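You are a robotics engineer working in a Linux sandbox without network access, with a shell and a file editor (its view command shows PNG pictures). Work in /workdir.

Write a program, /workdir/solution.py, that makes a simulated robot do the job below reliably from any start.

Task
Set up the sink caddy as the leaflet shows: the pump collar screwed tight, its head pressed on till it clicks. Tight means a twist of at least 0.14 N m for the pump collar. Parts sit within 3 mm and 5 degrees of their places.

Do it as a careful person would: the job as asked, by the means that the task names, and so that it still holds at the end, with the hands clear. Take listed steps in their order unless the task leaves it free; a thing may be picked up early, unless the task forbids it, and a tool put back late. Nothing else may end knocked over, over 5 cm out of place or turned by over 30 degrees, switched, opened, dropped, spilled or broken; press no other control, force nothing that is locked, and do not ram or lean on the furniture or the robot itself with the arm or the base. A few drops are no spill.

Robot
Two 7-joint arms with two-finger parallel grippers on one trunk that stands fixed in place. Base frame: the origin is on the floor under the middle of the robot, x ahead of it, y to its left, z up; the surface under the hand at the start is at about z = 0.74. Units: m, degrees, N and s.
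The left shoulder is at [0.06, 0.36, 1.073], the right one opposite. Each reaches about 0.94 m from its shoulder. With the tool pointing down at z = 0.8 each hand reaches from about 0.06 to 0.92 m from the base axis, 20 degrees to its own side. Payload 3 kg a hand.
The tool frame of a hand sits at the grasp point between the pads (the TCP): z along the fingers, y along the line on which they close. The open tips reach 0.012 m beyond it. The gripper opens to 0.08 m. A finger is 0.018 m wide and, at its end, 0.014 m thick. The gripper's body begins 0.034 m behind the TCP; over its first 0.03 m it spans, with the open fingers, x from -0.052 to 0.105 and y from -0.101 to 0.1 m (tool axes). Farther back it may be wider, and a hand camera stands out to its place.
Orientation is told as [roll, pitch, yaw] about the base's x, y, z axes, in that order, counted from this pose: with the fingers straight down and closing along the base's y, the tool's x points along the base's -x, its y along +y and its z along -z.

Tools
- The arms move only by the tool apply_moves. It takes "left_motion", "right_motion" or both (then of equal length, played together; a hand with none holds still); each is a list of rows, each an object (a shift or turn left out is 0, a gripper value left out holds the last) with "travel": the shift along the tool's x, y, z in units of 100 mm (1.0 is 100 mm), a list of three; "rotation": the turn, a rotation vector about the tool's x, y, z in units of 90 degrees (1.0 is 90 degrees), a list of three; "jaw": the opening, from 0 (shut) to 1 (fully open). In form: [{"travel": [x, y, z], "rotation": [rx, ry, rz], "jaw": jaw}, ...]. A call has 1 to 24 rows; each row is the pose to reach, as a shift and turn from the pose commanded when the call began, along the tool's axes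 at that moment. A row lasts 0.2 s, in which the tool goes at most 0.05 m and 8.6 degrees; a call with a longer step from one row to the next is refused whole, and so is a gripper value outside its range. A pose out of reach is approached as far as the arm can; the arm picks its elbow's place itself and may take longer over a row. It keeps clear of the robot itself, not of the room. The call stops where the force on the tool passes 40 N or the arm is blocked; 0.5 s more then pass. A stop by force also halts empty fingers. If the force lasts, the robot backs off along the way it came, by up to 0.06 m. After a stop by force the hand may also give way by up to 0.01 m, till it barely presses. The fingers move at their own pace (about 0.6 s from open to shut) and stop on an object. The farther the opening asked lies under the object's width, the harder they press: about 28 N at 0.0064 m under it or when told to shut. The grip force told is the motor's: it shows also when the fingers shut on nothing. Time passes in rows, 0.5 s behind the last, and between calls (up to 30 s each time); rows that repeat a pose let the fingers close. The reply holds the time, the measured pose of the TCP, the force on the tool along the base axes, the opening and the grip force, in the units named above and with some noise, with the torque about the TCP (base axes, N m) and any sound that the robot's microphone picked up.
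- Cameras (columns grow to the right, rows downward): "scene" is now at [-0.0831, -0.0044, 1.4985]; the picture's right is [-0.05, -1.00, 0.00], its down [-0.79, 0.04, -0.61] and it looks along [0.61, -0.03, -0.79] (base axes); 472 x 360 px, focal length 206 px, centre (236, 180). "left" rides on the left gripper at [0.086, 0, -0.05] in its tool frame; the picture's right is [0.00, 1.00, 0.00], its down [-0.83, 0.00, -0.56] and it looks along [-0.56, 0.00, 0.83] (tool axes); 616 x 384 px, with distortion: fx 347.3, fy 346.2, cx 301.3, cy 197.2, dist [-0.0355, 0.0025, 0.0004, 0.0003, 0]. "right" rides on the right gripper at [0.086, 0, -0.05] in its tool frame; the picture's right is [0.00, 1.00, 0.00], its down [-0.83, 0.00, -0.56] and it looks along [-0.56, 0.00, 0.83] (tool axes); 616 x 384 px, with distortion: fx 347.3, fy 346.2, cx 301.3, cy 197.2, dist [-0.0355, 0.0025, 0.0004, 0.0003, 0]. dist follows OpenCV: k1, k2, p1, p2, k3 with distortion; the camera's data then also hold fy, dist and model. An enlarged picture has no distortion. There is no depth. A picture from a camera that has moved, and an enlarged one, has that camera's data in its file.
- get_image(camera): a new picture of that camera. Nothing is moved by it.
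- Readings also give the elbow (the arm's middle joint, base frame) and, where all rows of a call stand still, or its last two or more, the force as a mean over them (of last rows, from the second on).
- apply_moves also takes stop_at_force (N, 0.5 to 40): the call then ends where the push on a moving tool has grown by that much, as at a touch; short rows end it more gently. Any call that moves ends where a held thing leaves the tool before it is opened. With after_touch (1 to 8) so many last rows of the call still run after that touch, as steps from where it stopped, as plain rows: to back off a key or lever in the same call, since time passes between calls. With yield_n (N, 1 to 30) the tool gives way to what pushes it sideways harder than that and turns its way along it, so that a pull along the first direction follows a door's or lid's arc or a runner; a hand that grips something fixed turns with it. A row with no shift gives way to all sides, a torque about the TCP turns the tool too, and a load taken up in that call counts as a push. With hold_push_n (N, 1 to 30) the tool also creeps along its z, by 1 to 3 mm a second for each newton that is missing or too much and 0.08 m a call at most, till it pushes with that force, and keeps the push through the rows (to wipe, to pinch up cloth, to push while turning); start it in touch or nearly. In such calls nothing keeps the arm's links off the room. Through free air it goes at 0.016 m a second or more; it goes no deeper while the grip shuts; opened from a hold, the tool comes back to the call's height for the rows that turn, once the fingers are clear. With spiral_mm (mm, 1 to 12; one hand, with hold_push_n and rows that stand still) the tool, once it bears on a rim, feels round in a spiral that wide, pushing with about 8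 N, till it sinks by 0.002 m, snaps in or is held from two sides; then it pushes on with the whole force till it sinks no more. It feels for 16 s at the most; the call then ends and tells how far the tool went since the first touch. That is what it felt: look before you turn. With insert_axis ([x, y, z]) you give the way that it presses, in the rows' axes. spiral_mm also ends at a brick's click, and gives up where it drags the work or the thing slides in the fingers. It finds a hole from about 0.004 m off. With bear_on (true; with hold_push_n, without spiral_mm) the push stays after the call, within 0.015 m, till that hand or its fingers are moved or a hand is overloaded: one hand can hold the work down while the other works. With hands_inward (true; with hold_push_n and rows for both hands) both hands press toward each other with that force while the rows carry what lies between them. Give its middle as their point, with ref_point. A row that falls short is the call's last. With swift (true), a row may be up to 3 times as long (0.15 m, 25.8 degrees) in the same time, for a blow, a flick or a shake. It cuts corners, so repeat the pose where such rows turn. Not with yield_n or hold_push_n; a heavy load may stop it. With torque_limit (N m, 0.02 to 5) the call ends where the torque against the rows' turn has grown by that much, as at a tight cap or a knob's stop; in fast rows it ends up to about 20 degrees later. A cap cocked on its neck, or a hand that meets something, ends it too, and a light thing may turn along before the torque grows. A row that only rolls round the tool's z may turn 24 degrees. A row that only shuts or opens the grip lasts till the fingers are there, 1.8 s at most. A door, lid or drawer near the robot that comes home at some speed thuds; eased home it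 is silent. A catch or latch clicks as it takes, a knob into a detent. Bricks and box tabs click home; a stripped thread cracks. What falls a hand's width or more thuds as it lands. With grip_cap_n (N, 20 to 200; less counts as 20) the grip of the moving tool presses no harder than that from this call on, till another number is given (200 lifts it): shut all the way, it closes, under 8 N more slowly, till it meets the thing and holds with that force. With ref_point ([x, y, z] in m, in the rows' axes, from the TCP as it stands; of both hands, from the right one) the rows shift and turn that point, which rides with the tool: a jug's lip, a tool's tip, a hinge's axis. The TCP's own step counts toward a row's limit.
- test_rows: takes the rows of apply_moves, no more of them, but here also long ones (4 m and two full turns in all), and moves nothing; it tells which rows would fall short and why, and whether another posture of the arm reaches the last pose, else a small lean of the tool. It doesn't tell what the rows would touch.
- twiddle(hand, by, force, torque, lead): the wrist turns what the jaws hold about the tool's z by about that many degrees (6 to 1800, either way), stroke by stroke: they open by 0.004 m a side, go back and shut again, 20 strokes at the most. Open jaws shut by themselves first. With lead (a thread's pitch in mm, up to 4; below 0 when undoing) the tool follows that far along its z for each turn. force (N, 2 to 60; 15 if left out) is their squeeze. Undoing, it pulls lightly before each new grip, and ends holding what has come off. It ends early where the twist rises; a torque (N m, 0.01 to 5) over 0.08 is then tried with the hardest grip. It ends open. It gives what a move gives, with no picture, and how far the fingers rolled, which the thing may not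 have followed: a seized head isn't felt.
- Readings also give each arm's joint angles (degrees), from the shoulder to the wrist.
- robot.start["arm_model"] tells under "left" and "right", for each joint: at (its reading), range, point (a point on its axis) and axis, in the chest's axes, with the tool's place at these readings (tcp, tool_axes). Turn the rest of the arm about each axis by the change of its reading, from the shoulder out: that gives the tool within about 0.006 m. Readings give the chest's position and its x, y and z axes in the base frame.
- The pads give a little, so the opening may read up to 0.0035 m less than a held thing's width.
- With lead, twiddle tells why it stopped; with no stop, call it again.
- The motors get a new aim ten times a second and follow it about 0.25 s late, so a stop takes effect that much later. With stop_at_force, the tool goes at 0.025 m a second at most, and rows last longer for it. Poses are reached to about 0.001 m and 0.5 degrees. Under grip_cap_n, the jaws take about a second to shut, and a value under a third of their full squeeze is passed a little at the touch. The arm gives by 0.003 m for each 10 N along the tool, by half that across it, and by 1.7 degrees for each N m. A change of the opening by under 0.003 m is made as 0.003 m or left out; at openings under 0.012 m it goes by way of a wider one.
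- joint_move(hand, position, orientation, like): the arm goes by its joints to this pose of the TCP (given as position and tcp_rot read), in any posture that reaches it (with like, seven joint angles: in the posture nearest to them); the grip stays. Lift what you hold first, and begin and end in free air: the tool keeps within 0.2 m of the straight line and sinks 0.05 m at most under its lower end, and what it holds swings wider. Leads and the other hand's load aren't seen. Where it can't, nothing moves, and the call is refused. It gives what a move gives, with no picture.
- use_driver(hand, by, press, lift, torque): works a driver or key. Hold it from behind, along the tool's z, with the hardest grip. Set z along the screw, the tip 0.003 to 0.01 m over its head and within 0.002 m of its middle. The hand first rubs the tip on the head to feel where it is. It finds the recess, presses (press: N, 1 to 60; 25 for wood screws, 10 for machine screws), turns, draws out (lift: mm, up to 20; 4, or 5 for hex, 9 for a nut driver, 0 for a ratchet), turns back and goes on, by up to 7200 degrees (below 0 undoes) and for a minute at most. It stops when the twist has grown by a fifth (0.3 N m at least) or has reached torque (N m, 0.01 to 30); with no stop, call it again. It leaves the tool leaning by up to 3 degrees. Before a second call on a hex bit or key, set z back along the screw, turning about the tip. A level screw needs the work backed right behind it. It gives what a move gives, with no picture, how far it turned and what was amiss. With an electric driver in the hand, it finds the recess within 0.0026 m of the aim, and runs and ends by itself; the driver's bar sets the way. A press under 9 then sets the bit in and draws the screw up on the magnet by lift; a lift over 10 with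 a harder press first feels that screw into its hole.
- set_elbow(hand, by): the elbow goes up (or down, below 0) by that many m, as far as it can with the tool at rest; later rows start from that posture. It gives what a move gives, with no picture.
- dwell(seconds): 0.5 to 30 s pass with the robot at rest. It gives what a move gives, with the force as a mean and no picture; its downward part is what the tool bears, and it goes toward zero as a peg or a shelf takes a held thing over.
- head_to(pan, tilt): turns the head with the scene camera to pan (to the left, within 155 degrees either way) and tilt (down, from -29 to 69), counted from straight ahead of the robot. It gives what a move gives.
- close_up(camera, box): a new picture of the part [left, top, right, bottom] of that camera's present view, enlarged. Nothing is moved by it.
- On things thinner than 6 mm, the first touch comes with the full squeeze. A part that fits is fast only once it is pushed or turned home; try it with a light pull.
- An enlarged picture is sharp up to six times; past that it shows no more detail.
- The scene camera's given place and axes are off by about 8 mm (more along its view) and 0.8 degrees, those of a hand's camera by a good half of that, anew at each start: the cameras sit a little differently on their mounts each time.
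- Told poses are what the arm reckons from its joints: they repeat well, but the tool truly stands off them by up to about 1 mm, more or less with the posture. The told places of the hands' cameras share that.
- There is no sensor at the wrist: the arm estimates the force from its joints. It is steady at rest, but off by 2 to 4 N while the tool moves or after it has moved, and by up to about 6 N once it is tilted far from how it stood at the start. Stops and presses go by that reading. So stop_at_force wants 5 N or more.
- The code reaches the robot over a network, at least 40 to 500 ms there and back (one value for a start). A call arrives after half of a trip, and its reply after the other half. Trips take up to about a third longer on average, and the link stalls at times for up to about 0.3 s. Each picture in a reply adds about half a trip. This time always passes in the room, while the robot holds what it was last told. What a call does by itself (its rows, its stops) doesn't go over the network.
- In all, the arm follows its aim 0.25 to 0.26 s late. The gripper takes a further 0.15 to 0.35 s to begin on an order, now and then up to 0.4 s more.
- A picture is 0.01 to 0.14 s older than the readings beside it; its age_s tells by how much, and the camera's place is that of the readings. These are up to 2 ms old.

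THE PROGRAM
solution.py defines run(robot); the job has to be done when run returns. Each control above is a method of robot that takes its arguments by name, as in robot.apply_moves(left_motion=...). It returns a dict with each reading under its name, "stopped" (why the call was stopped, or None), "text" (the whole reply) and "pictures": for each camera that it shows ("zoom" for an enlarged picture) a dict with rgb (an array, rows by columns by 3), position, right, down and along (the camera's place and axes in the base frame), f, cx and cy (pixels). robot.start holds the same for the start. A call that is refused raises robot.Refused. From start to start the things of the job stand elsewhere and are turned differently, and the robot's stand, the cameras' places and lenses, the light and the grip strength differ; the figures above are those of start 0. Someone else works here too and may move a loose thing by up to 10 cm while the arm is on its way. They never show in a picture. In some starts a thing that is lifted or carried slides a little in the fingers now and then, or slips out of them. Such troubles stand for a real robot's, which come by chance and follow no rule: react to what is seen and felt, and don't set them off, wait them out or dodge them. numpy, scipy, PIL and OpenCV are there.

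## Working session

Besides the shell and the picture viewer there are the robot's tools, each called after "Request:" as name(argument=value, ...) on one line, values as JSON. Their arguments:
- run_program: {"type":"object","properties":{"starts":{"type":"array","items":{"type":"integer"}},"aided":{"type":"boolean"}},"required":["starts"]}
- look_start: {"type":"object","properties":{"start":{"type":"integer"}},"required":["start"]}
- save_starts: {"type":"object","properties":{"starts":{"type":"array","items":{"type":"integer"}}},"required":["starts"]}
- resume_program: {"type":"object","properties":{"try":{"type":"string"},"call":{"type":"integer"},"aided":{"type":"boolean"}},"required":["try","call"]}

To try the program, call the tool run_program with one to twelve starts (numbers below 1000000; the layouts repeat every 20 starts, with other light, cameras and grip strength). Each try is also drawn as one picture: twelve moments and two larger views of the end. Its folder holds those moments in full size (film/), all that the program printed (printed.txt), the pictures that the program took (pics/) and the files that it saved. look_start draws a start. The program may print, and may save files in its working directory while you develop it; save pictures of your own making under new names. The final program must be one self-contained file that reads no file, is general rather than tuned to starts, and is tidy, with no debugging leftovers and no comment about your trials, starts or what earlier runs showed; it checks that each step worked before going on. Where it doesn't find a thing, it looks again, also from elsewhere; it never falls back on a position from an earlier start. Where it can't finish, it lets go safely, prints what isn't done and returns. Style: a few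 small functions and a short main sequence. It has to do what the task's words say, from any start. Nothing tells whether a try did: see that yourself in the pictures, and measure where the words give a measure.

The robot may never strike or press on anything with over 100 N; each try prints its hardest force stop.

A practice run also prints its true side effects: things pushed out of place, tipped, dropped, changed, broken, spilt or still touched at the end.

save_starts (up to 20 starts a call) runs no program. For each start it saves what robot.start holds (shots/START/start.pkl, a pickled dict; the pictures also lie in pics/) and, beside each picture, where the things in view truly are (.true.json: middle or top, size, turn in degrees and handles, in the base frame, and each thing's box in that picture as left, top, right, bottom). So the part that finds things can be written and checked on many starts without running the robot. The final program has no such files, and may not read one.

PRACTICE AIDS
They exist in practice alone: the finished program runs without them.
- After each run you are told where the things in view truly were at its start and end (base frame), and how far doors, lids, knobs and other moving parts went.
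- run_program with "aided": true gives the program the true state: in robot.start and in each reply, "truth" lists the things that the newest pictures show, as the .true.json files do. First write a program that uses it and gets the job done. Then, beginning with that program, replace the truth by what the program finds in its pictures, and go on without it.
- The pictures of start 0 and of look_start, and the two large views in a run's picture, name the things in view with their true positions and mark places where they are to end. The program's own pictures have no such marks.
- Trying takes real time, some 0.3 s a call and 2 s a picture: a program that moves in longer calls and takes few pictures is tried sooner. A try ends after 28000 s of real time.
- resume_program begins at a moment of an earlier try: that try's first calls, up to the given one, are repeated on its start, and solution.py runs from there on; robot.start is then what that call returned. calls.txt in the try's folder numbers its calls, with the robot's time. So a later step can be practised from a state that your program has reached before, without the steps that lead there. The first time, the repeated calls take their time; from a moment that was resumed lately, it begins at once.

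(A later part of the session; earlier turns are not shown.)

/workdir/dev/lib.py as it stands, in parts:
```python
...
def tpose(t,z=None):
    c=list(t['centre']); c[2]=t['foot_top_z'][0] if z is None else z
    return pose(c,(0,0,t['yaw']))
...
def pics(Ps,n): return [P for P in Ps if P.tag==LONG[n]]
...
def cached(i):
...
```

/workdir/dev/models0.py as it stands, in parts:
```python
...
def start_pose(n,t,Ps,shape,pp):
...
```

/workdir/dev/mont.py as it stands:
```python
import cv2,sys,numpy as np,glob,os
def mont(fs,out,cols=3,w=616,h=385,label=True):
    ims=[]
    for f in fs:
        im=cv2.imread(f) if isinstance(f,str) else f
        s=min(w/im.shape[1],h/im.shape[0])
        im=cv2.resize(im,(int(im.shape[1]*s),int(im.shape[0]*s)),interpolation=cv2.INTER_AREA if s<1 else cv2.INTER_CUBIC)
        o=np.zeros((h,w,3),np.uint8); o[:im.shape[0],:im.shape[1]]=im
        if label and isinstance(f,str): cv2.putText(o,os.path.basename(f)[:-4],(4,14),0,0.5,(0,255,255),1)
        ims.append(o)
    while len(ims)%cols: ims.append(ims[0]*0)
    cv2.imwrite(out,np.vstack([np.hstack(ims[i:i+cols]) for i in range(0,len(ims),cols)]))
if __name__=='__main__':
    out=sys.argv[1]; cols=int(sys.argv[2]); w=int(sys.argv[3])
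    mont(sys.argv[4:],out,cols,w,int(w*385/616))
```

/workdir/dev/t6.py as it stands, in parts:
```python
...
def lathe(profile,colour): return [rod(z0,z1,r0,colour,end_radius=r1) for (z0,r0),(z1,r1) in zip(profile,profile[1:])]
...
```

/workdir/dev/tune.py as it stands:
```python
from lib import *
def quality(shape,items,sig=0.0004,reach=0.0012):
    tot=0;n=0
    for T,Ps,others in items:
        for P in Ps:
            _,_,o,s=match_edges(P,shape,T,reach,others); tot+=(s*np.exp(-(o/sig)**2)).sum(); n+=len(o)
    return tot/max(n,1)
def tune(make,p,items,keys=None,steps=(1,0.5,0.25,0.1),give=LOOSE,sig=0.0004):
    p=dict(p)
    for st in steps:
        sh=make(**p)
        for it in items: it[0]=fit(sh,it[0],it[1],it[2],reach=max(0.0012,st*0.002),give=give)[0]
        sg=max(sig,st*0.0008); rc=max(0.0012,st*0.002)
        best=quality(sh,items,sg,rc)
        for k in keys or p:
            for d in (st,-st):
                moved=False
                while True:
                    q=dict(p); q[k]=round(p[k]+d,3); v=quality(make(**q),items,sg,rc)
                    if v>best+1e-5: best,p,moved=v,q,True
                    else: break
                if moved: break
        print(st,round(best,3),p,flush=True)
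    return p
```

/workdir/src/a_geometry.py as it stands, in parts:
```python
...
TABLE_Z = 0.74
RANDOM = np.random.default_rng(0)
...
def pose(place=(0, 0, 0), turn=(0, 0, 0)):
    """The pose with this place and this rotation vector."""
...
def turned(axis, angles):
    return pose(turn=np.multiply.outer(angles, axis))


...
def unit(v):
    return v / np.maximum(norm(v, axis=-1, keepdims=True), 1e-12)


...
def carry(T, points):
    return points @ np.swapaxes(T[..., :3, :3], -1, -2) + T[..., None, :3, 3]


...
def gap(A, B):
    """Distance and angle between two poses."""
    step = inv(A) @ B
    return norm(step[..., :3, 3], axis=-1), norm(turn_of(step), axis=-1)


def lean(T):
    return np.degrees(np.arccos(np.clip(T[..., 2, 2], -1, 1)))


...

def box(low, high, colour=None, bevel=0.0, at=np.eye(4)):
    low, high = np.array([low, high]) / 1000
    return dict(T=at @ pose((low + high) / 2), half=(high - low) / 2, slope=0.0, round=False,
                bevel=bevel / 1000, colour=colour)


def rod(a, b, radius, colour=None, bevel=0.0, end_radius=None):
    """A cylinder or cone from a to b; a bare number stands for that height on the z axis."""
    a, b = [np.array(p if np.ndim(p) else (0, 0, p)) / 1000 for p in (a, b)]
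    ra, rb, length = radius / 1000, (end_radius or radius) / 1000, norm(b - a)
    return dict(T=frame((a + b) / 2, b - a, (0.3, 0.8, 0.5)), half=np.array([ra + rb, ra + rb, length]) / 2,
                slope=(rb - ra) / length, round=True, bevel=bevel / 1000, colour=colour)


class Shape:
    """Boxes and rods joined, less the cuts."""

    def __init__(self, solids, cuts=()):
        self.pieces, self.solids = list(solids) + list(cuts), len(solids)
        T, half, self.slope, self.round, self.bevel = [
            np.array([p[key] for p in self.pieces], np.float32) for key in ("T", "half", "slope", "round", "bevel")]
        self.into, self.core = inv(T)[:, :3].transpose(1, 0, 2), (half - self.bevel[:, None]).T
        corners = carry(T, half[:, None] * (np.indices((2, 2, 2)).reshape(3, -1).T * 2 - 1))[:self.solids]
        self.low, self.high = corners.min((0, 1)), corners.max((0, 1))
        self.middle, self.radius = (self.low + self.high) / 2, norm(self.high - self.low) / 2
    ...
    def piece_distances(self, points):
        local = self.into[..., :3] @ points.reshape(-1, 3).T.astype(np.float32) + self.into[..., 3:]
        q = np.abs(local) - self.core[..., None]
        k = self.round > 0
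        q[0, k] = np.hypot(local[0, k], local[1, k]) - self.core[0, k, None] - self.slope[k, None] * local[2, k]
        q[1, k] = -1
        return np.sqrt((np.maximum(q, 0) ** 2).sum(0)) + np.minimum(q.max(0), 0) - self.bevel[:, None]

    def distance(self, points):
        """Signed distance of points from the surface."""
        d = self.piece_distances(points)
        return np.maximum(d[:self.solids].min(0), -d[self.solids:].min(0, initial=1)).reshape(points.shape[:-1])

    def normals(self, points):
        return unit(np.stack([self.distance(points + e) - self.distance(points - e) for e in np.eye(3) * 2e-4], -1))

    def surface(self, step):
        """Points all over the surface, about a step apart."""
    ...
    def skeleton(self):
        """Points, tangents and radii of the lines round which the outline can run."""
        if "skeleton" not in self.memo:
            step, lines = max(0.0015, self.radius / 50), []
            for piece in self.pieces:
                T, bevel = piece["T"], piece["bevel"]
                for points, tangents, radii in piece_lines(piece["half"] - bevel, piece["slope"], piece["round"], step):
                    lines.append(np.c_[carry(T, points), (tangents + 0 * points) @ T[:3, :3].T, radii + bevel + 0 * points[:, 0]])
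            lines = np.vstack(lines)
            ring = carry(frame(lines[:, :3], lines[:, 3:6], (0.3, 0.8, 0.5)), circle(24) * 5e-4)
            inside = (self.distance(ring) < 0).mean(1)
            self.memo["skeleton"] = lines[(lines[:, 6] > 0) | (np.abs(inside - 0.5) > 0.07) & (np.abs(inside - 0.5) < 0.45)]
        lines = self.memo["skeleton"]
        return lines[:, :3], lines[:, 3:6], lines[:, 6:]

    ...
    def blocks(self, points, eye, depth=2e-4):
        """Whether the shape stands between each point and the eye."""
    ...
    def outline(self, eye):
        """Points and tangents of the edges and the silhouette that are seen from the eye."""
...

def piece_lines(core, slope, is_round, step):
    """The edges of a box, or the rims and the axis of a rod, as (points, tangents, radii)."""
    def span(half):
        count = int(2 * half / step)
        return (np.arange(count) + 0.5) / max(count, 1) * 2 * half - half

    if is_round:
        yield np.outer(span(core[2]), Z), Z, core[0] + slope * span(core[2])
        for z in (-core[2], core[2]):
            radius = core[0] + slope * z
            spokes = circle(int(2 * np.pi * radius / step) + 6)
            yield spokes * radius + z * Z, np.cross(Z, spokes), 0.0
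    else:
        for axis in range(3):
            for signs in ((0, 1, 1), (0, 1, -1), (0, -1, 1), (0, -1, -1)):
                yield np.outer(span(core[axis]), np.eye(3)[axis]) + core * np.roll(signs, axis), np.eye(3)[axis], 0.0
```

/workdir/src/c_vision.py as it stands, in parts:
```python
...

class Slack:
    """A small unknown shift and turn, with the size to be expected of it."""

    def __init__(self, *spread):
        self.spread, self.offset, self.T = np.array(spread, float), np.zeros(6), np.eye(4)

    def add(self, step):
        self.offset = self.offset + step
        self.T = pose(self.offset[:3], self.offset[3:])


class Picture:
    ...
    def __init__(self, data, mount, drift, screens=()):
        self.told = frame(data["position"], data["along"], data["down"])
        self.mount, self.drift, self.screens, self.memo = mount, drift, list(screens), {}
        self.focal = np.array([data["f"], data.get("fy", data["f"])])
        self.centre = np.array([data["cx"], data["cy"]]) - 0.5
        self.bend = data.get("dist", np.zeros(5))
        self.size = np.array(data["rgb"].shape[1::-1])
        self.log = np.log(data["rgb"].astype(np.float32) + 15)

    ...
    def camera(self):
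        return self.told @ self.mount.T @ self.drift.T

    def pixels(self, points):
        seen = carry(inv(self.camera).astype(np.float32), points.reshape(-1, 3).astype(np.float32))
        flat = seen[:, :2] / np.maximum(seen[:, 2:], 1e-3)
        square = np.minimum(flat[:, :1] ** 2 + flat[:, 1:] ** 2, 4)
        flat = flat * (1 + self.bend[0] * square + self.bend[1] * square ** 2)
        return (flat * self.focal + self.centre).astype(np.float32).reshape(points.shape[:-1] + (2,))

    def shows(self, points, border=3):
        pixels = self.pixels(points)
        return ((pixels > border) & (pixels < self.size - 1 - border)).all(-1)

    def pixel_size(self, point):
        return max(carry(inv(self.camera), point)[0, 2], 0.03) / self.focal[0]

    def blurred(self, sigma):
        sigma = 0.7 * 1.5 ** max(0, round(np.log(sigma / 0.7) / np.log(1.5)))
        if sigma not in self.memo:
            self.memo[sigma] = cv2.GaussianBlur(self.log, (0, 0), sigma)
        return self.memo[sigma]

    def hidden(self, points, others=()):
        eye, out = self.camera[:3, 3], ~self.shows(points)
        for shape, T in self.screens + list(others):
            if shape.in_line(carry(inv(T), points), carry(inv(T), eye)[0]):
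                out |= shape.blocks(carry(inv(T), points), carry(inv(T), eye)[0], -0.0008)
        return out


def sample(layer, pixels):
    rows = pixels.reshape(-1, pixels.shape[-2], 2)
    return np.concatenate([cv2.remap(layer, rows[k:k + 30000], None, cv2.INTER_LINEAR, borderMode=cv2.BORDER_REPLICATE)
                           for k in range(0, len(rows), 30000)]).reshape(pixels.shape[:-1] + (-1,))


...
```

View /workdir/dev/m.png

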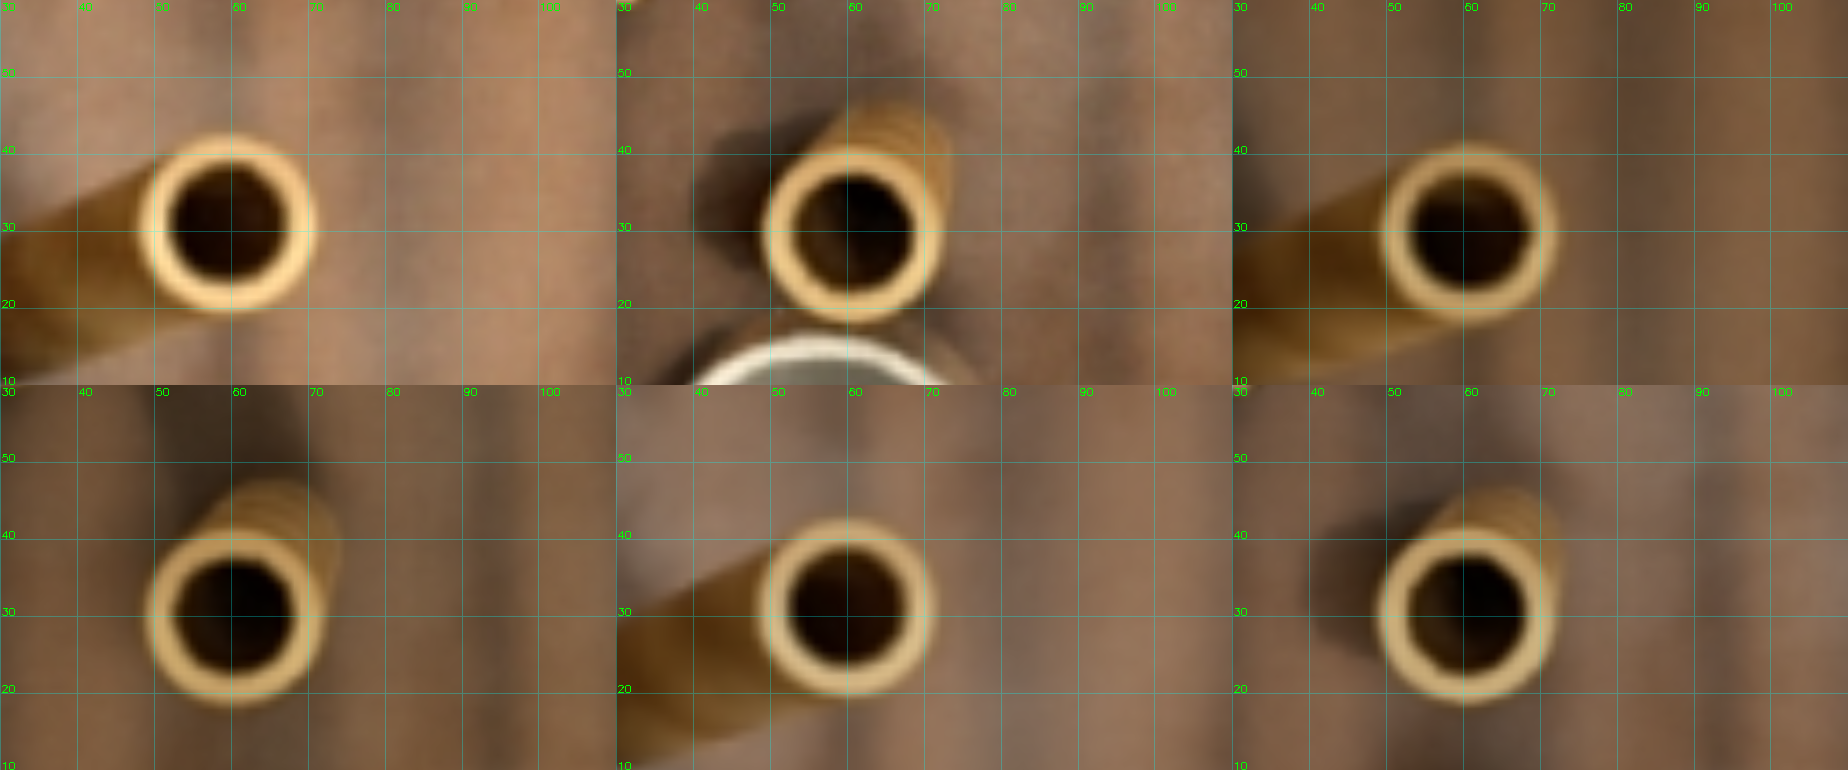

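View /workdir/dev/m2.png

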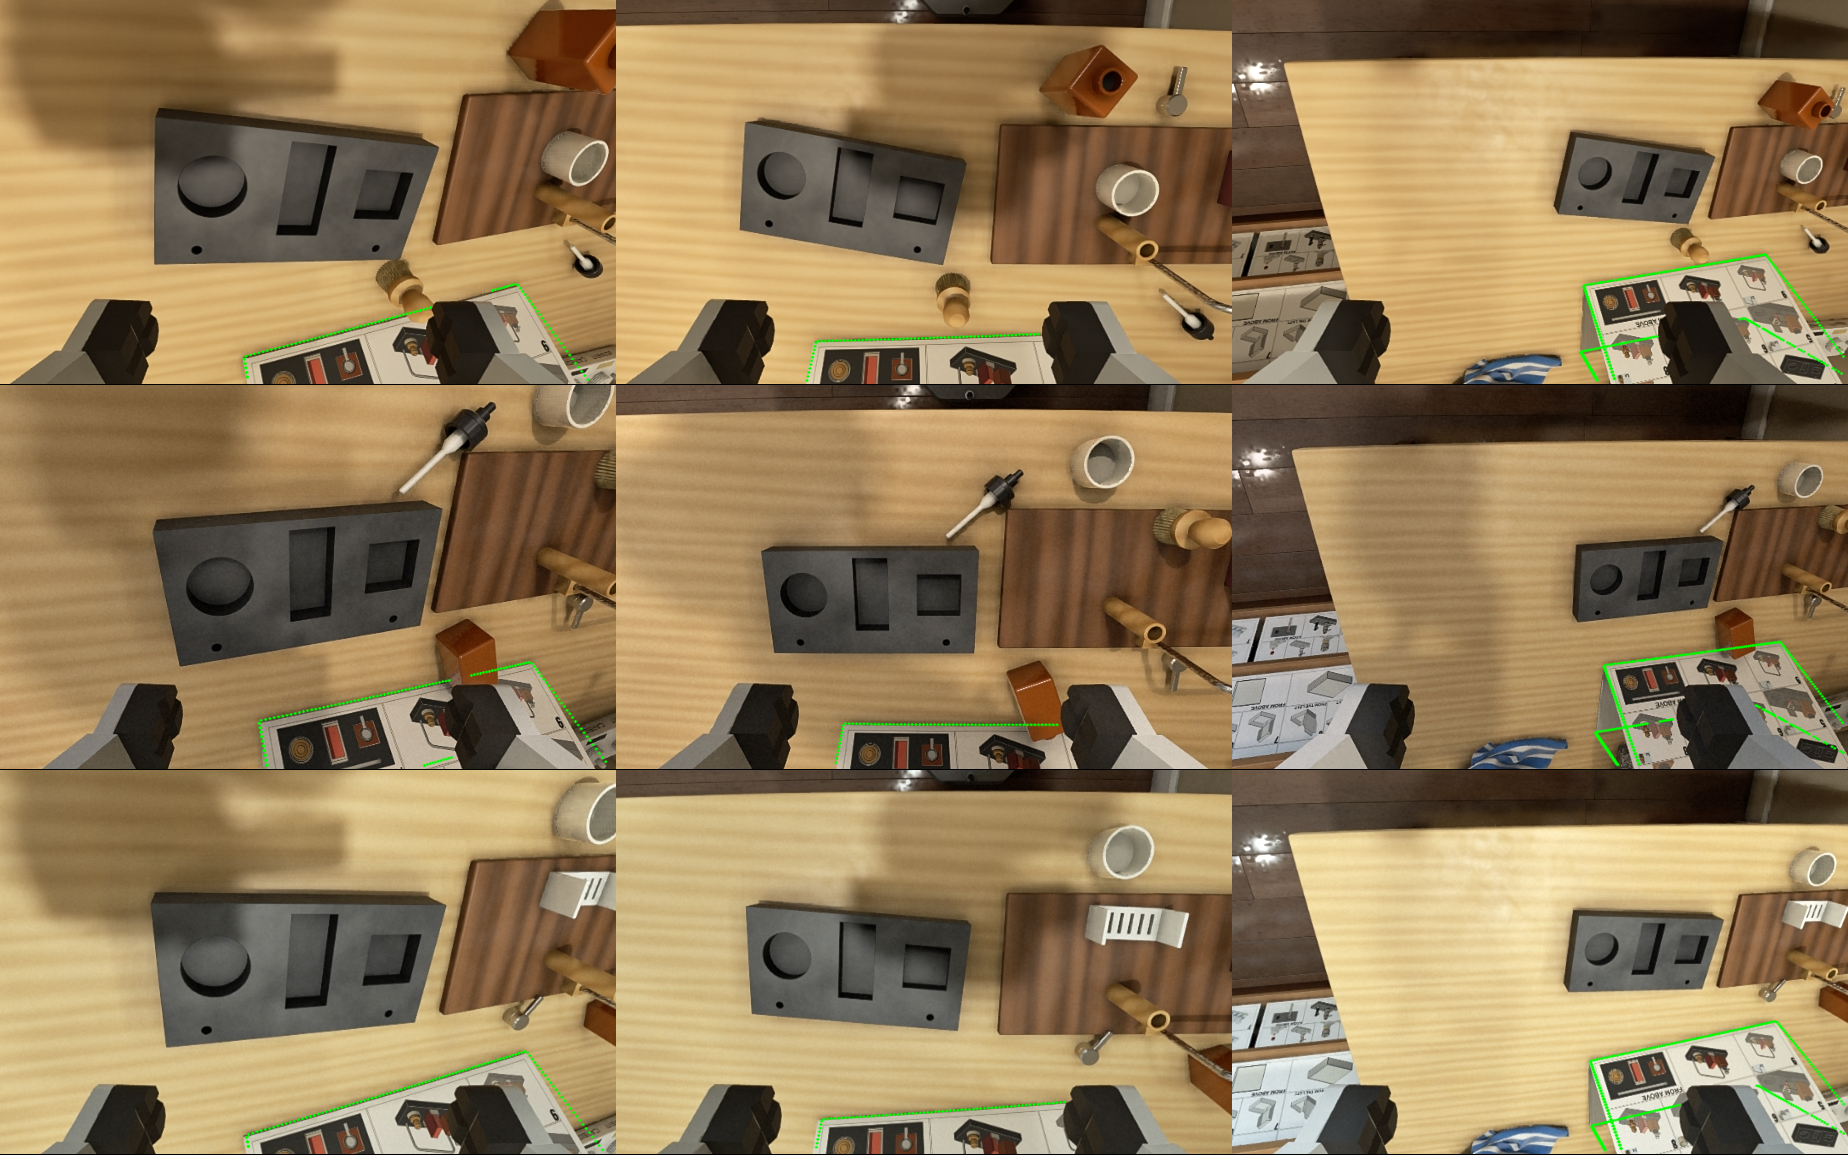

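```bash
cd /workdir && python3 - <<'E'
s=open('src/a_geometry.py').read()
s=s.replace('''class Shape:
    """Boxes and rods joined, less the cuts."""
''','''def lathe(profile, colour):
    """Cones along the z axis through these (height, radius) points."""
    return [rod(z0, z1, r0, colour, end_radius=r1) for (z0, r0), (z1, r1) in zip(profile, profile[1:])]


class Shape:
    """Boxes and rods joined, less the cuts, which are open upward.  Pieces without a colour have no outline."""
''')
s=s.replace('''        q[1, k] = -1
''','''        q[1, k] = -1
        q[2, self.solids:] = -local[2, self.solids:] - self.core[2, self.solids:, None]
''')
s=s.replace('''            for piece in self.pieces:
                T, bevel''','''            for piece in filter(lambda piece: piece["colour"], self.pieces):
                T, bevel''')
open('src/a_geometry.py','w').write(s)
open('src/b_models.py','w').write('''

# ------------------------------------------------------------------ the things (origins at the bottom middle)

PALM = Shape([box((-20, -102, -70), (20, 102, -34), bevel=3), box((-26, -103, -125), (26, 103, -60), bevel=5),
              box((-53, -17, -80), (-20, 17, -43)), box((71, -14, -81), (109, 14, -46), bevel=8),
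              rod((25, 0, -93), (85, 0, -68), 8), rod(-150, -100, 45), box((-40, -89, -150), (40, 89, -107), bevel=10)])
FINGER = Shape([box((-9, 0, -8), (9, 14.5, 12)), box((-10, 5, -22), (10, 21, -8)), box((-11, 10, -36), (11, 26, -20))])

RAIL_PATH = [(x * side, 0, z) for side in (-1, 1) for x, z in ((90, 0), (90, 116), (87.3, 126), (80, 133.3), (70, 136))[::-side]]
SHAPES = {
    "mast": Shape([rod((-120, 0, 700), (-120, 0, 1450), 45), rod((-110, 0, 1400), (-110, 0, 1600), 100)]),
    "unknown": Shape([box((250, -800, 740), (1200, 700, 900)), box((700, -400, 740), (1200, 300, 1010))]),
    "leaflet": Shape([box((-210, 0, 0), (210, 2, 282), "paper", at=pose((0, -0.0965, 0), (-20, 0, 0)))] + [
        box((-208, depth, 0), (208, depth + 25, 282 - 1.2 * (depth + 25)), at=turned(Z, side) @ pose((0, -0.0965, 0), (-20, 0, 0)))
        for side, depth in ((0, 3), (180, 0))]),
    "board": Shape([box((-200, -90, 0), (200, 90, 12), "walnut", 1), rod((60, 30, 12), (60, 30, 98), 11.5, "wood")]
                   + [box((x - 12, 58, 12), (x + 12, 82, 31), "wood") for x in (-170, 10)], [rod((60, 30, 80), (60, 30, 98), 8, "black")]),
    "caddy": Shape([box((-125, -65, 0), (125, 65, 34), "slate")],
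                   [box((-106, -37, 15), (-54, 15, 34), "slate"), box((-20.3, -58, 15), (20.3, 34, 34), "slate"),
                    rod((80, -11, 15), (80, -11, 34), 28, "slate")] + [rod((x, 50, 10), (x, 50, 34), 4.4, "slate") for x in (-90, 90)]),
    "bottle": Shape([box((-25, -25, 0), (25, 25, 85), "amber", 4), rod(84, 99, 12, "amber")], [rod(85, 99, 8.7, "black")]),
    "collar": Shape(lathe([(-70.8, 3.1), (-18, 3.1), (-10.3, 7), (1, 7)], "white")
                    + [rod(0, 17.5, 16.5, "black"), rod(17, 29.5, 6.8, "black"), rod(29, 40.2, 4, "black")]),
    "head": Shape([rod(0, 20.5, 12.4, "chrome"), rod(20.5, 22, 12.4, "steel", end_radius=11), box((-3.8, -42.3, 13), (3.8, -10, 20.3), "steel", 1.3)]),
    "grid": Shape([box((-19, -44, 0), (19, 44, 6), "white")] + [box((-19, y - 1.5, 0), (19, y + 1.5, 42), "white") for y in (-42.5, 42.5)],
                  [box((-12, y - 2, 1), (12, y + 2, 6), "black") for y in range(-30, 31, 12)]),
    "scourer": Shape([box((-15, -34, 0), (7.5, 34, 90), "pink", 2.3), box((7.5, -34, 0), (15, 34, 90), "maroon", 2.3)]),
    "cup": Shape([rod(0, 38, 27, "white")], [rod(6, 38, 23.8, "white")]),
    "brush": Shape(lathe([(0, 21.5), (28, 19.5)], "bristle")
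                   + lathe([(28, 20), (31, 21.2), (38, 21.3), (43, 11), (56, 15), (68, 14.8), (76, 8.7)], "wood")),
    "rail": Shape([rod(a, b, 4, "chrome") for a, b in zip(RAIL_PATH, RAIL_PATH[1:])]),
}
''')
E
cd dev; export OPENBLAS_NUM_THREADS=1; cat > ref.py <<'E'
from models0 import *
def refs(i):
    f=f'/workdir/dev/cache/ref{i}.pkl'
    if os.path.exists(f): return pickle.load(open(f,'rb'))
    Ps,tr,C=cached(i); out={'caddy':C}; W=[P for P in Ps if P.tag=='wide']; txt=[]
    for n in ('board','leaflet'): out[n]=fit(SHAPES[n],tpose(tr[LONG[n]]),W,give=LEVEL,free=(),reach=0.004)[0]
    for n in ('rail','scourer','bottle','cup','grid','brush','collar','head'):
        if LONG[n] not in tr: txt.append(n+' missing'); continue
        t=tr[LONG[n]]; pp=pics(Ps,n)+W[:2]+W[5:7]+W[8:12]
        T=start_pose(n,t,Ps,SHAPES[n],pp); T1,s=fit(SHAPES[n],T,pp,reach=0.003,give=(0.002,0.002,0.001,5,5,5),others=[(SHAPES[k],v) for k,v in out.items()],free=())
        out[n]=T1; txt.append('%s %.2f %.0f'%(n,s,lean(T1)))
    print(i,', '.join(txt),flush=True); pickle.dump(out,open(f,'wb')); return out
if __name__=='__main__':
    for i in eval(sys.argv[1]): refs(i)
E
time (python3 ref.py "range(0,20,2)" & python3 ref.py "range(1,20,2)"; wait)
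```

```text
1 rail 0.50 0, scourer 0.66 0, bottle 0.65 16, cup 0.61 0, grid 0.67 0, brush 0.46 0, collar 0.48 90, head 0.47 2
0 rail 0.52 1, scourer 0.62 1, bottle 0.54 1, cup 0.58 0, grid 0.65 0, brush 0.55 1, collar 0.43 90, head 0.44 29
2 rail 0.54 0, scourer 0.57 0, bottle 0.59 0, cup 0.60 0, grid 0.63 1, brush 0.44 0, collar 0.51 90, head 0.47 1
3 rail 0.57 0, scourer 0.64 0, bottle 0.66 0, cup 0.68 0, grid 0.62 0, brush 0.49 90, collar 0.56 88, head 0.52 1
4 rail 0.52 0, scourer 0.66 0, bottle 0.60 89, cup 0.66 0, grid 0.61 16, brush 0.51 0, collar 0.51 91, head 0.50 2
5 rail 0.55 0, scourer 0.65 0, bottle 0.60 0, cup 0.59 0, grid 0.66 0, brush 0.41 89, collar 0.55 89, head 0.48 3
6 rail 0.45 1, scourer 0.54 0, bottle 0.48 0, cup 0.49 0, grid 0.51 1, brush 0.41 1, collar 0.47 89, head 0.46 2
8 rail 0.49 0, scourer 0.64 0, bottle 0.63 0, cup 0.70 0, grid 0.62 10, brush 0.52 0, collar 0.49 88, head 0.48 4
7 rail 0.43 0, scourer 0.65 0, bottle 0.55 1, cup 0.44 15, grid 0.47 9, brush 0.43 0, collar 0.32 90, head 0.42 2
9 rail 0.55 0, scourer 0.64 0, bottle 0.60 0, cup 0.72 21, grid 0.59 26, brush 0.55 0, collar 0.56 90, head 0.53 3
10 rail 0.50 0, scourer 0.62 0, bottle 0.56 90, cup 0.70 0, grid 0.54 1, brush 0.45 0, collar 0.49 90, head 0.46 2
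12 rail 0.52 0, scourer 0.59 1, bottle 0.57 0, cup 0.42 2, grid 0.54 0, brush 0.44 1, collar 0.46 88, head 0.38 2
11 rail 0.45 0, scourer 0.57 1, bottle 0.51 1, cup 0.57 0, grid 0.61 0, brush 0.48 1, collar 0.50 85, head 0.45 1
14 rail 0.50 0, scourer 0.60 0, bottle 0.53 1, cup 0.67 0, grid 0.54 0, brush 0.45 0, collar 0.45 88, head 0.53 4
13 rail 0.60 1, scourer 0.65 0, bottle 0.64 90, cup 0.67 0, grid 0.68 0, brush 0.54 1, collar 0.51 91, head 0.54 3
15 rail 0.44 0, scourer 0.61 0, bottle 0.49 0, cup 0.49 0, grid 0.55 1, brush 0.49 0, collar 0.56 91, head 0.40 2
16 rail 0.54 1, scourer 0.64 0, bottle 0.50 14, cup 0.62 0, grid 0.61 0, brush 0.52 1, collar 0.43 91, head 0.46 2
17 rail 0.50 0, scourer 0.58 0, bottle 0.46 1, cup 0.60 0, grid 0.56 10, brush 0.45 1, collar 0.40 90, head 0.42 3
18 rail 0.47 0, scourer 0.57 0, bottle 0.54 0, cup 0.58 14, grid 0.56 25, brush 0.46 0, collar 0.54 88, head 0.45 3
19 rail 0.47 0, scourer 0.61 0, bottle 0.47 1, cup 0.61 0, grid 0.62 1, brush 0.44 89, collar 0.49 89, head 0.51 3
real	2m13.492s
user	4m5.030s
sys	0m8.962s
```

```bash
cd /workdir/dev; export OPENBLAS_NUM_THREADS=1; cat > t9.py <<'E'
from ref import *
import collections
data=collections.defaultdict(list); tabs=[]
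M=np.array([[1,-1,0],[0,1,-1],[1/3,1/3,1/3]]).T
for i in range(20):
    Ps,tr,C=cached(i); R=refs(i); W=[P for P in Ps if P.tag=='wide']; others=[(SHAPES[k],v) for k,v in R.items()]
    for j,P in enumerate(W):
        if j not in (0,1,5,6,8,9,10,11): continue
        L=P.blurred(0.7)@M
        g=np.stack(np.meshgrid(np.arange(0.42,0.8,0.015),np.arange(-0.6,0.5,0.015),[0.7405]),-1).reshape(-1,3)
        g=g[~P.hidden(g,others)]; g=g[np.min([SHAPES[k].distance(carry(inv(v),g)) for k,v in R.items()],0)>0.005]
        tab=sample(L.astype(np.float32),P.pixels(g)[None])[0]; ref=np.median(tab,0); tabs.append(np.r_[i,j,ref]); data['table'].append(tab-ref)
        for n,T in R.items():
            sh=SHAPES[n]; p=sh.surface(max(0.003,sh.radius/15)); nn=sh.normals(p); eye=carry(inv(T),P.camera[:3,3])[0]
            k=(nn*unit(eye-p)).sum(1)>0.5; p,nn=p[k],nn[k]
            k=~sh.blocks(p,eye); p,nn=p[k],nn[k]
            if not len(p): continue
            k=~P.hidden(carry(T,p),[o for o in others if o[0] is not sh]); p,nn=p[k],nn[k]
            if not len(p): continue
            col=np.array([q['colour'] or '' for q in sh.pieces])[np.abs(sh.piece_distances(p)).argmin(0)]
            v=sample(L.astype(np.float32),P.pixels(carry(T,p))[None])[0]-ref; up=(nn@T[:3,:3].T)[:,2]>0.5
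            for c in set(col):
                for u in (0,1): data[f'{n} {c} {"up" if u else "side"}'].append(v[(col==c)&(up==u)])
tabs=np.array(tabs); print('table abs',np.percentile(tabs[:,2:],[0,10,50,90,100],axis=0).T.round(2))
print('within camera sd',np.mean([tabs[(tabs[:,0]==i)&np.isin(tabs[:,1],js),2:].std(0) for i in range(20) for js in ((0,5,6),(1,8,9,10,11))],0))
for k in sorted(data):
    v=np.concatenate(data[k])
    if len(v)>200: print('%-24s'%k,len(v),*[np.percentile(v[:,c],[10,50,90]).round(2) for c in range(3)])
pickle.dump({k:np.concatenate(v) for k,v in data.items()},open('cache/colours.pkl','wb'))
E
time python3 t9.py
```

```text
table abs [[0.11 0.15 0.19 0.22 0.24]
 [0.27 0.31 0.36 0.41 0.45]
 [4.79 4.88 5.03 5.2  5.32]]
within camera sd [0.0053 0.0087 0.0417]
board walnut up          42034 [0.04 0.11 0.18] [-0.15 -0.05  0.07] [-0.93 -0.54 -0.29]
board wood side          638 [0.11 0.15 0.19] [0.17 0.25 0.34] [-0.95 -0.61 -0.37]
board wood up            2487 [0.03 0.09 0.15] [-0.02  0.11  0.23] [-0.79 -0.44 -0.14]
bottle amber side        11965 [0.32 0.48 0.62] [0.21 0.42 0.61] [-1.44 -1.16 -0.91]
bottle amber up          22707 [0.22 0.38 0.46] [0.03 0.36 0.61] [-1.07 -0.72 -0.39]
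bottle black side        740 [0.06 0.43 0.62] [-0.31 -0.11  0.17] [-2.1  -1.83 -1.43]
bottle black up          384 [0.3  0.42 0.54] [0.01 0.23 0.38] [-1.51 -1.16 -0.76]
brush bristle side       4455 [-0.03  0.01  0.14] [0.02 0.09 0.3 ] [-1.17 -0.65 -0.34]
brush bristle up         2277 [-0.06 -0.05 -0.01] [0.   0.03 0.07] [-0.28 -0.07  0.06]
brush wood side          2036 [0.08 0.13 0.22] [0.15 0.25 0.42] [-0.96 -0.58 -0.23]
brush wood up            16701 [0.02 0.08 0.14] [0.02 0.12 0.25] [-0.76 -0.27  0.02]
caddy slate side         2991 [-0.17  0.01  0.08] [-0.32 -0.12  0.02] [-2.12 -1.66 -1.33]
caddy slate up           41058 [-0.16 -0.14 -0.08] [-0.31 -0.28 -0.2 ] [-1.07 -0.58 -0.39]
collar black side        2549 [-0.06  0.03  0.1 ] [-0.23 -0.09  0.08] [-1.79 -1.44 -0.96]
collar black up          8154 [-0.14 -0.08  0.01] [-0.29 -0.23 -0.09] [-1.43 -1.1  -0.55]
collar white side        693 [-0.11 -0.07 -0.02] [-0.23 -0.16 -0.06] [-0.6  -0.18  0.03]
collar white up          5167 [-0.15 -0.12 -0.07] [-0.27 -0.23 -0.16] [-0.12  0.16  0.33]
cup white side           10708 [-0.1  -0.06  0.03] [-0.19 -0.14  0.01] [-0.64 -0.32 -0.  ]
cup white up             22456 [-0.14 -0.1  -0.06] [-0.25 -0.2  -0.13] [-0.49 -0.02  0.28]
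grid black side          610 [-0.13 -0.12 -0.09] [-0.26 -0.23 -0.18] [-0.52 -0.23  0.2 ]
grid black up            2912 [-0.12 -0.08 -0.01] [-0.25 -0.17 -0.08] [-0.99 -0.39 -0.04]
grid white side          8276 [-0.12 -0.08 -0.02] [-0.24 -0.19 -0.1 ] [-0.46 -0.1   0.16]
grid white up            32652 [-0.15 -0.12 -0.07] [-0.28 -0.24 -0.16] [-0.28  0.1   0.32]
head chrome side         2543 [0.   0.05 0.18] [-0.08  0.05  0.13] [-1.13 -0.56 -0.32]
head steel side          1441 [-0.09 -0.01  0.05] [-0.21 -0.09  0.03] [-0.73 -0.35 -0.1 ]
head steel up            14410 [-0.16 -0.08  0.  ] [-0.32 -0.19 -0.05] [-0.54 -0.22  0.36]
leaflet paper side       6297 [-0.14 -0.11  0.01] [-0.27 -0.24 -0.16] [-1.01  0.06  0.27]
rail chrome side         3350 [-0.01  0.11  0.22] [-0.09  0.11  0.26] [-1.16 -0.79 -0.41]
rail chrome up           6046 [-0.15 -0.07 -0.01] [-0.3  -0.16 -0.08] [-0.51 -0.31  0.2 ]
scourer maroon side      1492 [0.25 0.35 0.47] [-0.25 -0.18 -0.05] [-1.37 -1.08 -0.8 ]
scourer maroon up        3564 [0.31 0.48 0.58] [-0.22 -0.17 -0.11] [-1.26 -0.79 -0.55]
scourer pink up          10692 [0.35 0.42 0.5 ] [-0.15 -0.12 -0.03] [-0.73 -0.23 -0.12]
table                    105554 [-0.03  0.    0.04] [-0.05  0.    0.05] [-0.28  0.    0.14]
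real	0m27.992s
user	0m27.477s
sys	0m0.472s
```

```bash
cd /workdir && python3 - <<'E'
s=open('src/a_geometry.py').read()
i=s.index('def piece_lines')
s=s[:i].rstrip()+'''

    def templates(self, views):
        """For each of these VIEWS a sample of the outline (point, tangent) and of the skin (point, colour, tolerance)."""
        if "templates" not in self.memo:
            skin = self.surface(max(0.0015, self.radius / 25))
            colours = [COLOURS[self.pieces[k]["colour"]] for k in np.abs(self.piece_distances(skin)).argmin(0)]
            self.memo["skin"] = np.c_[skin, colours, self.normals(skin)][RANDOM.permutation(len(skin))]
            self.memo["templates"] = np.zeros((len(VIEWS), 96, 15), np.float32)
        table, skin = self.memo["templates"], self.memo["skin"]
        for view in np.unique(views[table[views, 0, -1] == 0]):
            eye = self.middle + 0.45 * VIEWS[view]
            outline = np.hstack(self.outline(eye))
            facing = skin[skin[:, 9:] @ VIEWS[view] > RANDOM.uniform(0.2, 1, len(skin))][:250]
            facing = facing[~self.blocks(facing[:, :3], eye), :9]
            table[view] = np.c_[np.resize(RANDOM.permutation(outline), (96, 6)), np.resize(facing, (96, 9))] + 1e-9
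        return table


'''+s[i:]
s=s.replace('''def box(low''','''# Colours as log(red / green), log(green / blue) and log brightness, less the table's, and the tolerances of these.
COLOURS = {"white": (-0.11, -0.22, 0.1, 0.06, 0.08, 0.45), "black": (-0.05, -0.2, -1.3, 0.15, 0.2, 0.45),
           "slate": (-0.14, -0.28, -0.75, 0.06, 0.08, 0.5), "steel": (-0.12, -0.24, -0.1, 0.07, 0.1, 0.6),
           "amber": (0.42, 0.38, -0.85, 0.15, 0.25, 0.5), "pink": (0.42, -0.11, -0.35, 0.12, 0.1, 0.5),
           "maroon": (0.42, -0.17, -0.95, 0.15, 0.1, 0.45), "walnut": (0.11, -0.05, -0.6, 0.07, 0.1, 0.35),
           "wood": (0.09, 0.15, -0.35, 0.06, 0.11, 0.45), "bristle": (-0.03, 0.05, -0.3, 0.05, 0.08, 0.5),
           "paper": (-0.11, -0.24, 0.05, 0.06, 0.08, 0.4), "chrome": (0, 0, -0.5, 0.15, 0.25, 0.6),
           "table": (0, 0, 0, 0.05, 0.07, 0.45), None: (9, 9, 9, 1, 1, 1)}
VIEWS = np.array([(np.sqrt(1 - z * z) * np.cos(2.4 * k), np.sqrt(1 - z * z) * np.sin(2.4 * k), z)
                  for k, z in enumerate(np.linspace(-1, 1, 150))], np.float32)


def box(low''',1)
open('src/a_geometry.py','w').write(s)

s=open('src/c_vision.py').read()
s=s.replace('''    def hidden(self''','''    def colours(self, sigma):
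        """The picture's colours as in COLOURS."""
        return cv2.transform(self.blurred(sigma), OPPONENTS) - self.mount.table_colour

    def features(self, sigma):
        """Colours, and the edges' doubled directions (spread by sigma) with a mask of where the robot doesn't hide them."""
        if ("features", sigma) not in self.memo:
            dx, dy = [cv2.Sobel(self.colours(0.7) * np.float32([2.5, 2, 1]), -1, k, 1 - k, scale=1 / 8) for k in (1, 0)]
            xx, yy, xy = [(a * b).sum(2) for a, b in ((dx, dx), (dy, dy), (dx, dy))]
            edges = np.dstack([yy - xx, -2 * xy]) / (xx + yy + 0.05 ** 2)[..., None]
            edges = cv2.GaussianBlur(edges, (0, 0), sigma) * np.float32(np.sqrt(1 + sigma ** 2 / 4))
            mask = np.pad(np.ones(self.size[::-1] - 4, np.float32), 2)
            for shape, T in self.screens:
                points = carry(T, shape.surface(0.008))
                pixels = self.pixels(points[carry(inv(self.camera), points)[:, 2] > 0.01])
                if len(pixels) > 3:
                    cv2.fillConvexPoly(mask, cv2.convexHull(pixels.astype(np.int32)), 0)
            self.memo["features", sigma] = np.dstack([edges * mask[..., None], mask]), np.dstack([self.colours(sigma / 2), mask])
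        return self.memo["features", sigma]

    def hidden(self''')
s=s.replace('''        seen = carry(inv(self.camera).astype(np.float32), points.reshape(-1, 3).astype(np.float32))
        flat = seen[:, :2] / np.maximum(seen[:, 2:], 1e-3)
        square = np.minimum(flat[:, :1] ** 2 + flat[:, 1:] ** 2, 4)
        flat = flat * (1 + self.bend[0] * square + self.bend[1] * square ** 2)
        return (flat * self.focal + self.centre).astype(np.float32).reshape(points.shape[:-1] + (2,))
''','''        seen = carry(inv(self.camera).astype(np.float32), points.reshape(-1, 3).astype(np.float32))
        return self.project(*seen.T).reshape(points.shape[:-1] + (2,))

    def project(self, x, y, z):
        x, y = x / np.maximum(z, 1e-3), y / np.maximum(z, 1e-3)
        square = np.minimum(x * x + y * y, 4)
        bend = 1 + square * (self.bend[0] + self.bend[1] * square)
        return np.stack([x * bend * self.focal[0] + self.centre[0], y * bend * self.focal[1] + self.centre[1]], -1)
''')
s=s.replace('''np.array([data["f"], data.get("fy", data["f"])])''','''np.float32([data["f"], data.get("fy", data["f"])])''').replace('''np.array([data["cx"], data["cy"]]) - 0.5''','''np.float32([data["cx"], data["cy"]]) - 0.5''').replace('''data.get("dist", np.zeros(5))''','''np.float32(data.get("dist", (0, 0)))''')
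s=s.replace('''class Slack:''','''OPPONENTS = np.array([(1, -1, 0), (0, 1, -1), (1 / 3, 1 / 3, 1 / 3)], np.float32)


class Slack:''')
s+='''

# ------------------------------------------------------------------ searching for a model in pictures

def likeness(shape, poses, pictures, blur, count=96):
    """How well the model's outline and colours agree with the pictures, for each of the poses."""
    total, seen = np.zeros(len(poses)), np.zeros(len(poses))
    middles = (poses @ np.r_[shape.middle, 1])[:, :3]
    for picture in pictures:
        pixel = picture.pixel_size(np.median(middles, 0))
        shown = np.flatnonzero(picture.shows(middles, -shape.radius / pixel / 2))
        if not len(shown):
            continue
        T = (inv(picture.camera) @ poses[shown]).astype(np.float32)[:, :3]
        views = (np.einsum("nij,ni->nj", T[..., :3], T @ np.float32([*shape.middle, 1])) @ VIEWS.T).argmin(1)
        sampled = shape.templates(views)[views, :count].transpose(0, 2, 1)
        (x, y, z), (tx, ty, tz), skin = [(T[..., :3] @ sampled[:, k:k + 3] + T[..., 3:] * (k != 3)).transpose(1, 0, 2) for k in (0, 3, 6)]
        edges, colours = picture.features(2 ** round(np.log2(max(blur / pixel, 1))))
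        edges, colours = sample(edges, picture.project(x, y, z)), sample(colours, picture.project(*skin[..., ::2]))
        u, v = tx * z - x * tz, ty * z - y * tz
        along = (edges[..., 0] * (u * u - v * v) + edges[..., 1] * 2 * u * v) / (u * u + v * v + 1e-9)
        misfit = (((colours[..., :3].transpose(0, 2, 1) - sampled[:, 9:12, ::2]) / sampled[:, 12:, ::2]) ** 2).sum(1)
        total[shown] += along.mean(1) + 0.6 * (colours[..., 3] * (1 / (1 + (misfit / 4) ** 2) - 0.5)).mean(1)
        seen[shown] += edges[..., 2].mean(1)
    return total / (seen + 0.5)


def search(shape, seeds, pictures, settle, blur=0.004, tilt=1.0):
    """The best few distinct poses that grow from the seeds; settle sets poses down on what lies under them."""
    poses = seeds
    for count, kept in ((12, len(seeds) // 8), (48, 400)):
        poses = poses[np.argsort(-likeness(shape, poses, pictures, blur, count))[:kept]]
    poses = poses[distinct(shape, poses, 60)]
    for size in blur * np.geomspace(1, 0.25, 7):
        shifts = RANDOM.normal(size=(len(poses), 24, 6)) * RANDOM.uniform(0.2, 1.5, (len(poses), 24, 1)) * size
        shifts[:, 0] = 0
        middles = carry(poses, shape.middle[None])
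        turns = np.degrees(shifts[..., 3:] / shape.radius) * (1.5 * tilt, 1.5 * tilt, 1.5)
        tries = settle((pose(middles + shifts[..., :3], turns) @ pose(-middles) @ poses[:, None]).reshape(-1, 4, 4))
        scores = likeness(shape, tries, pictures, size, 64).reshape(len(poses), -1)
        order = np.argsort(-scores.max(1))[:max(6, int(0.65 * len(poses)))]
        poses = tries.reshape(len(poses), -1, 4, 4)[order, scores.argmax(1)[order]]
    return poses[distinct(shape, poses, 4)]


def distinct(shape, poses, count):
    """Numbers of the first poses that differ from all before them."""
    marks, left, out = carry(poses, shape.middle + np.r_[np.eye(3), -np.eye(3)] * (shape.high - shape.low) / 2), np.arange(len(poses)), []
    while len(left) and len(out) < count:
        out.append(left[0])
        left = left[norm(marks[left] - marks[left[0]], axis=-1).max(1) > 0.3 * shape.radius]
    return out
'''
open('src/c_vision.py','w').write(s)
E
cd dev; cat >> lib.py <<'E'
def set_table(Ps):
    for P in Ps:
        if P.tag=='wide' and not hasattr(P.mount,'table_colour'):
            P.mount.table_colour=np.zeros(3,np.float32)
            g=np.stack(np.meshgrid(np.arange(0.42,0.8,0.01),np.arange(-0.6,0.5,0.01),[0.74]),-1).reshape(-1,3); g=g[~P.hidden(g)]
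            c=sample(P.colours(1),P.pixels(g)[None])[0]
            w=np.abs(c[:,:2]-(0.19,0.36)).max(1)<0.12; c=c[w]; c=c[c[:,2]>np.median(c[:,2])-0.1]
            P.mount.table_colour=np.median(c,0)-np.float32((0,0,0.04))
SYM=dict(bottle=turned(Z,np.arange(0,360,90.)),grid=turned(Z,np.array([0,180.])),rail=turned(Z,np.array([0,180.])),scourer=np.array([np.eye(4),pose((0,0,0.09),(180,0,0))]))
def err(n,A,B):
    m=pose(SHAPES[n].middle)
    if n in('cup','brush','collar'): return gap(A@m,B@m)[0]*1000,np.degrees(np.arccos(np.clip(A[:3,2]@B[:3,2],-1,1)))
    d,a=gap(A@SYM.get(n,np.eye(4)[None])@m,B@m); return d[a.argmin()]*1000,a.min()
E
cat > t10.py <<'E'
from ref import *
RESTS=pose(turn=[(0,0,0)]*4+[(90,0,0),(-90,0,0),(0,90,0),(0,-90,0),(180,0,0)])
def settler(shape,R):
    pts=shape.surface(shape.radius/5); Bi=inv(R['board'])
    def settle(P):
        p=carry(P.astype(np.float32),pts); q=p@Bi[:2,:3].T.astype(np.float32)+Bi[:2,3].astype(np.float32)
        h=TABLE_Z+0.012*((np.abs(q[...,0])<0.2)&(np.abs(q[...,1])<0.09))
        P=P.copy(); P[:,2,3]-=(p[...,2]-h).min(1); return P
    return settle
for i in eval(sys.argv[1]):
    Ps,tr,C=cached(i); R=refs(i); set_table(Ps); W=[P for P in Ps if P.tag=='wide']; W=W[:2]+W[5:7]+W[8:12] if len(W)==15 else W
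    txt=[]
    for n in sys.argv[2].split(','):
        t=time.time(); sh=SHAPES[n]; settle=settler(sh,R); N=60000
        xy=np.c_[RANDOM.uniform(0.28,0.85,N),RANDOM.uniform(-0.35,0.6,N),np.zeros(N)]
        seeds=settle(pose(xy,np.outer(RANDOM.uniform(0,360,N),Z))@RESTS[RANDOM.integers(len(RESTS),size=N)]@pose(-sh.middle))
        c=search(sh,seeds,W,settle); sc=likeness(sh,c,W,0.001); e=[err(n,T,R[n]) for T in c]
        wrong=[s for s,x in zip(sc,e) if x[0]>8 or x[1]>25]
        txt.append('%s %.2f/%.2f/%.2f %.0fmm %.0fd %.0fs%s'%(n,sc[0],likeness(sh,R[n][None],W,0.001)[0],max(wrong,default=0),*e[0],time.time()-t,' !!!' if e[0][0]>8 or e[0][1]>25 else ''))
    print(i,' | '.join(txt),flush=True)
E
export OPENBLAS_NUM_THREADS=1; python3 t10.py "(0,2)" head,brush,collar,cup,grid,bottle,scourer & python3 t10.py "(7,9)" head,brush,collar,cup,grid,bottle,scourer; wait
```

```text
0 head 0.72/0.61/0.72 297mm 167d 5s !!! | brush 0.76/0.73/0.00 1mm 1d 5s | collar 0.61/0.58/0.49 1mm 4d 4s | cup 0.83/0.82/0.00 2mm 3d 4s | grid 0.75/0.77/0.56 3mm 7d 6s | bottle 0.90/0.91/0.00 0mm 2d 4s | scourer 0.98/0.97/0.76 0mm 1d 4s
7 head 0.64/0.74/0.65 334mm 120d 5s !!! | brush 0.58/0.54/0.00 2mm 2d 5s | collar 0.48/0.45/0.44 1mm 2d 4s | cup 0.90/0.87/0.00 1mm 2d 4s | grid 0.66/0.74/0.57 5mm 9d 5s | bottle 0.81/0.82/0.44 1mm 1d 4s | scourer 0.91/0.93/0.73 1mm 1d 5s
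9 head 0.62/0.74/0.63 280mm 149d 4s !!! | brush 0.74/0.74/0.00 1mm 1d 3s | collar 0.31/0.62/0.35 487mm 88d 2s !!! | cup 0.87/0.88/0.87 1mm 2d 3s | grid 0.76/0.80/0.52 1mm 4d 3s | bottle 0.86/0.82/0.00 1mm 2d 3s | scourer 0.88/0.91/0.75 1mm 2d 3s
2 head 0.76/0.71/0.76 483mm 107d 4s !!! | brush 0.65/0.61/0.00 1mm 3d 4s | collar 0.63/0.64/0.52 2mm 6d 3s | cup 0.94/0.89/0.94 1mm 179d 3s !!! | grid 0.78/0.80/0.59 1mm 0d 3s | bottle 0.89/0.91/0.00 1mm 1d 3s | scourer 0.95/0.95/0.71 1mm 1d 3s
```

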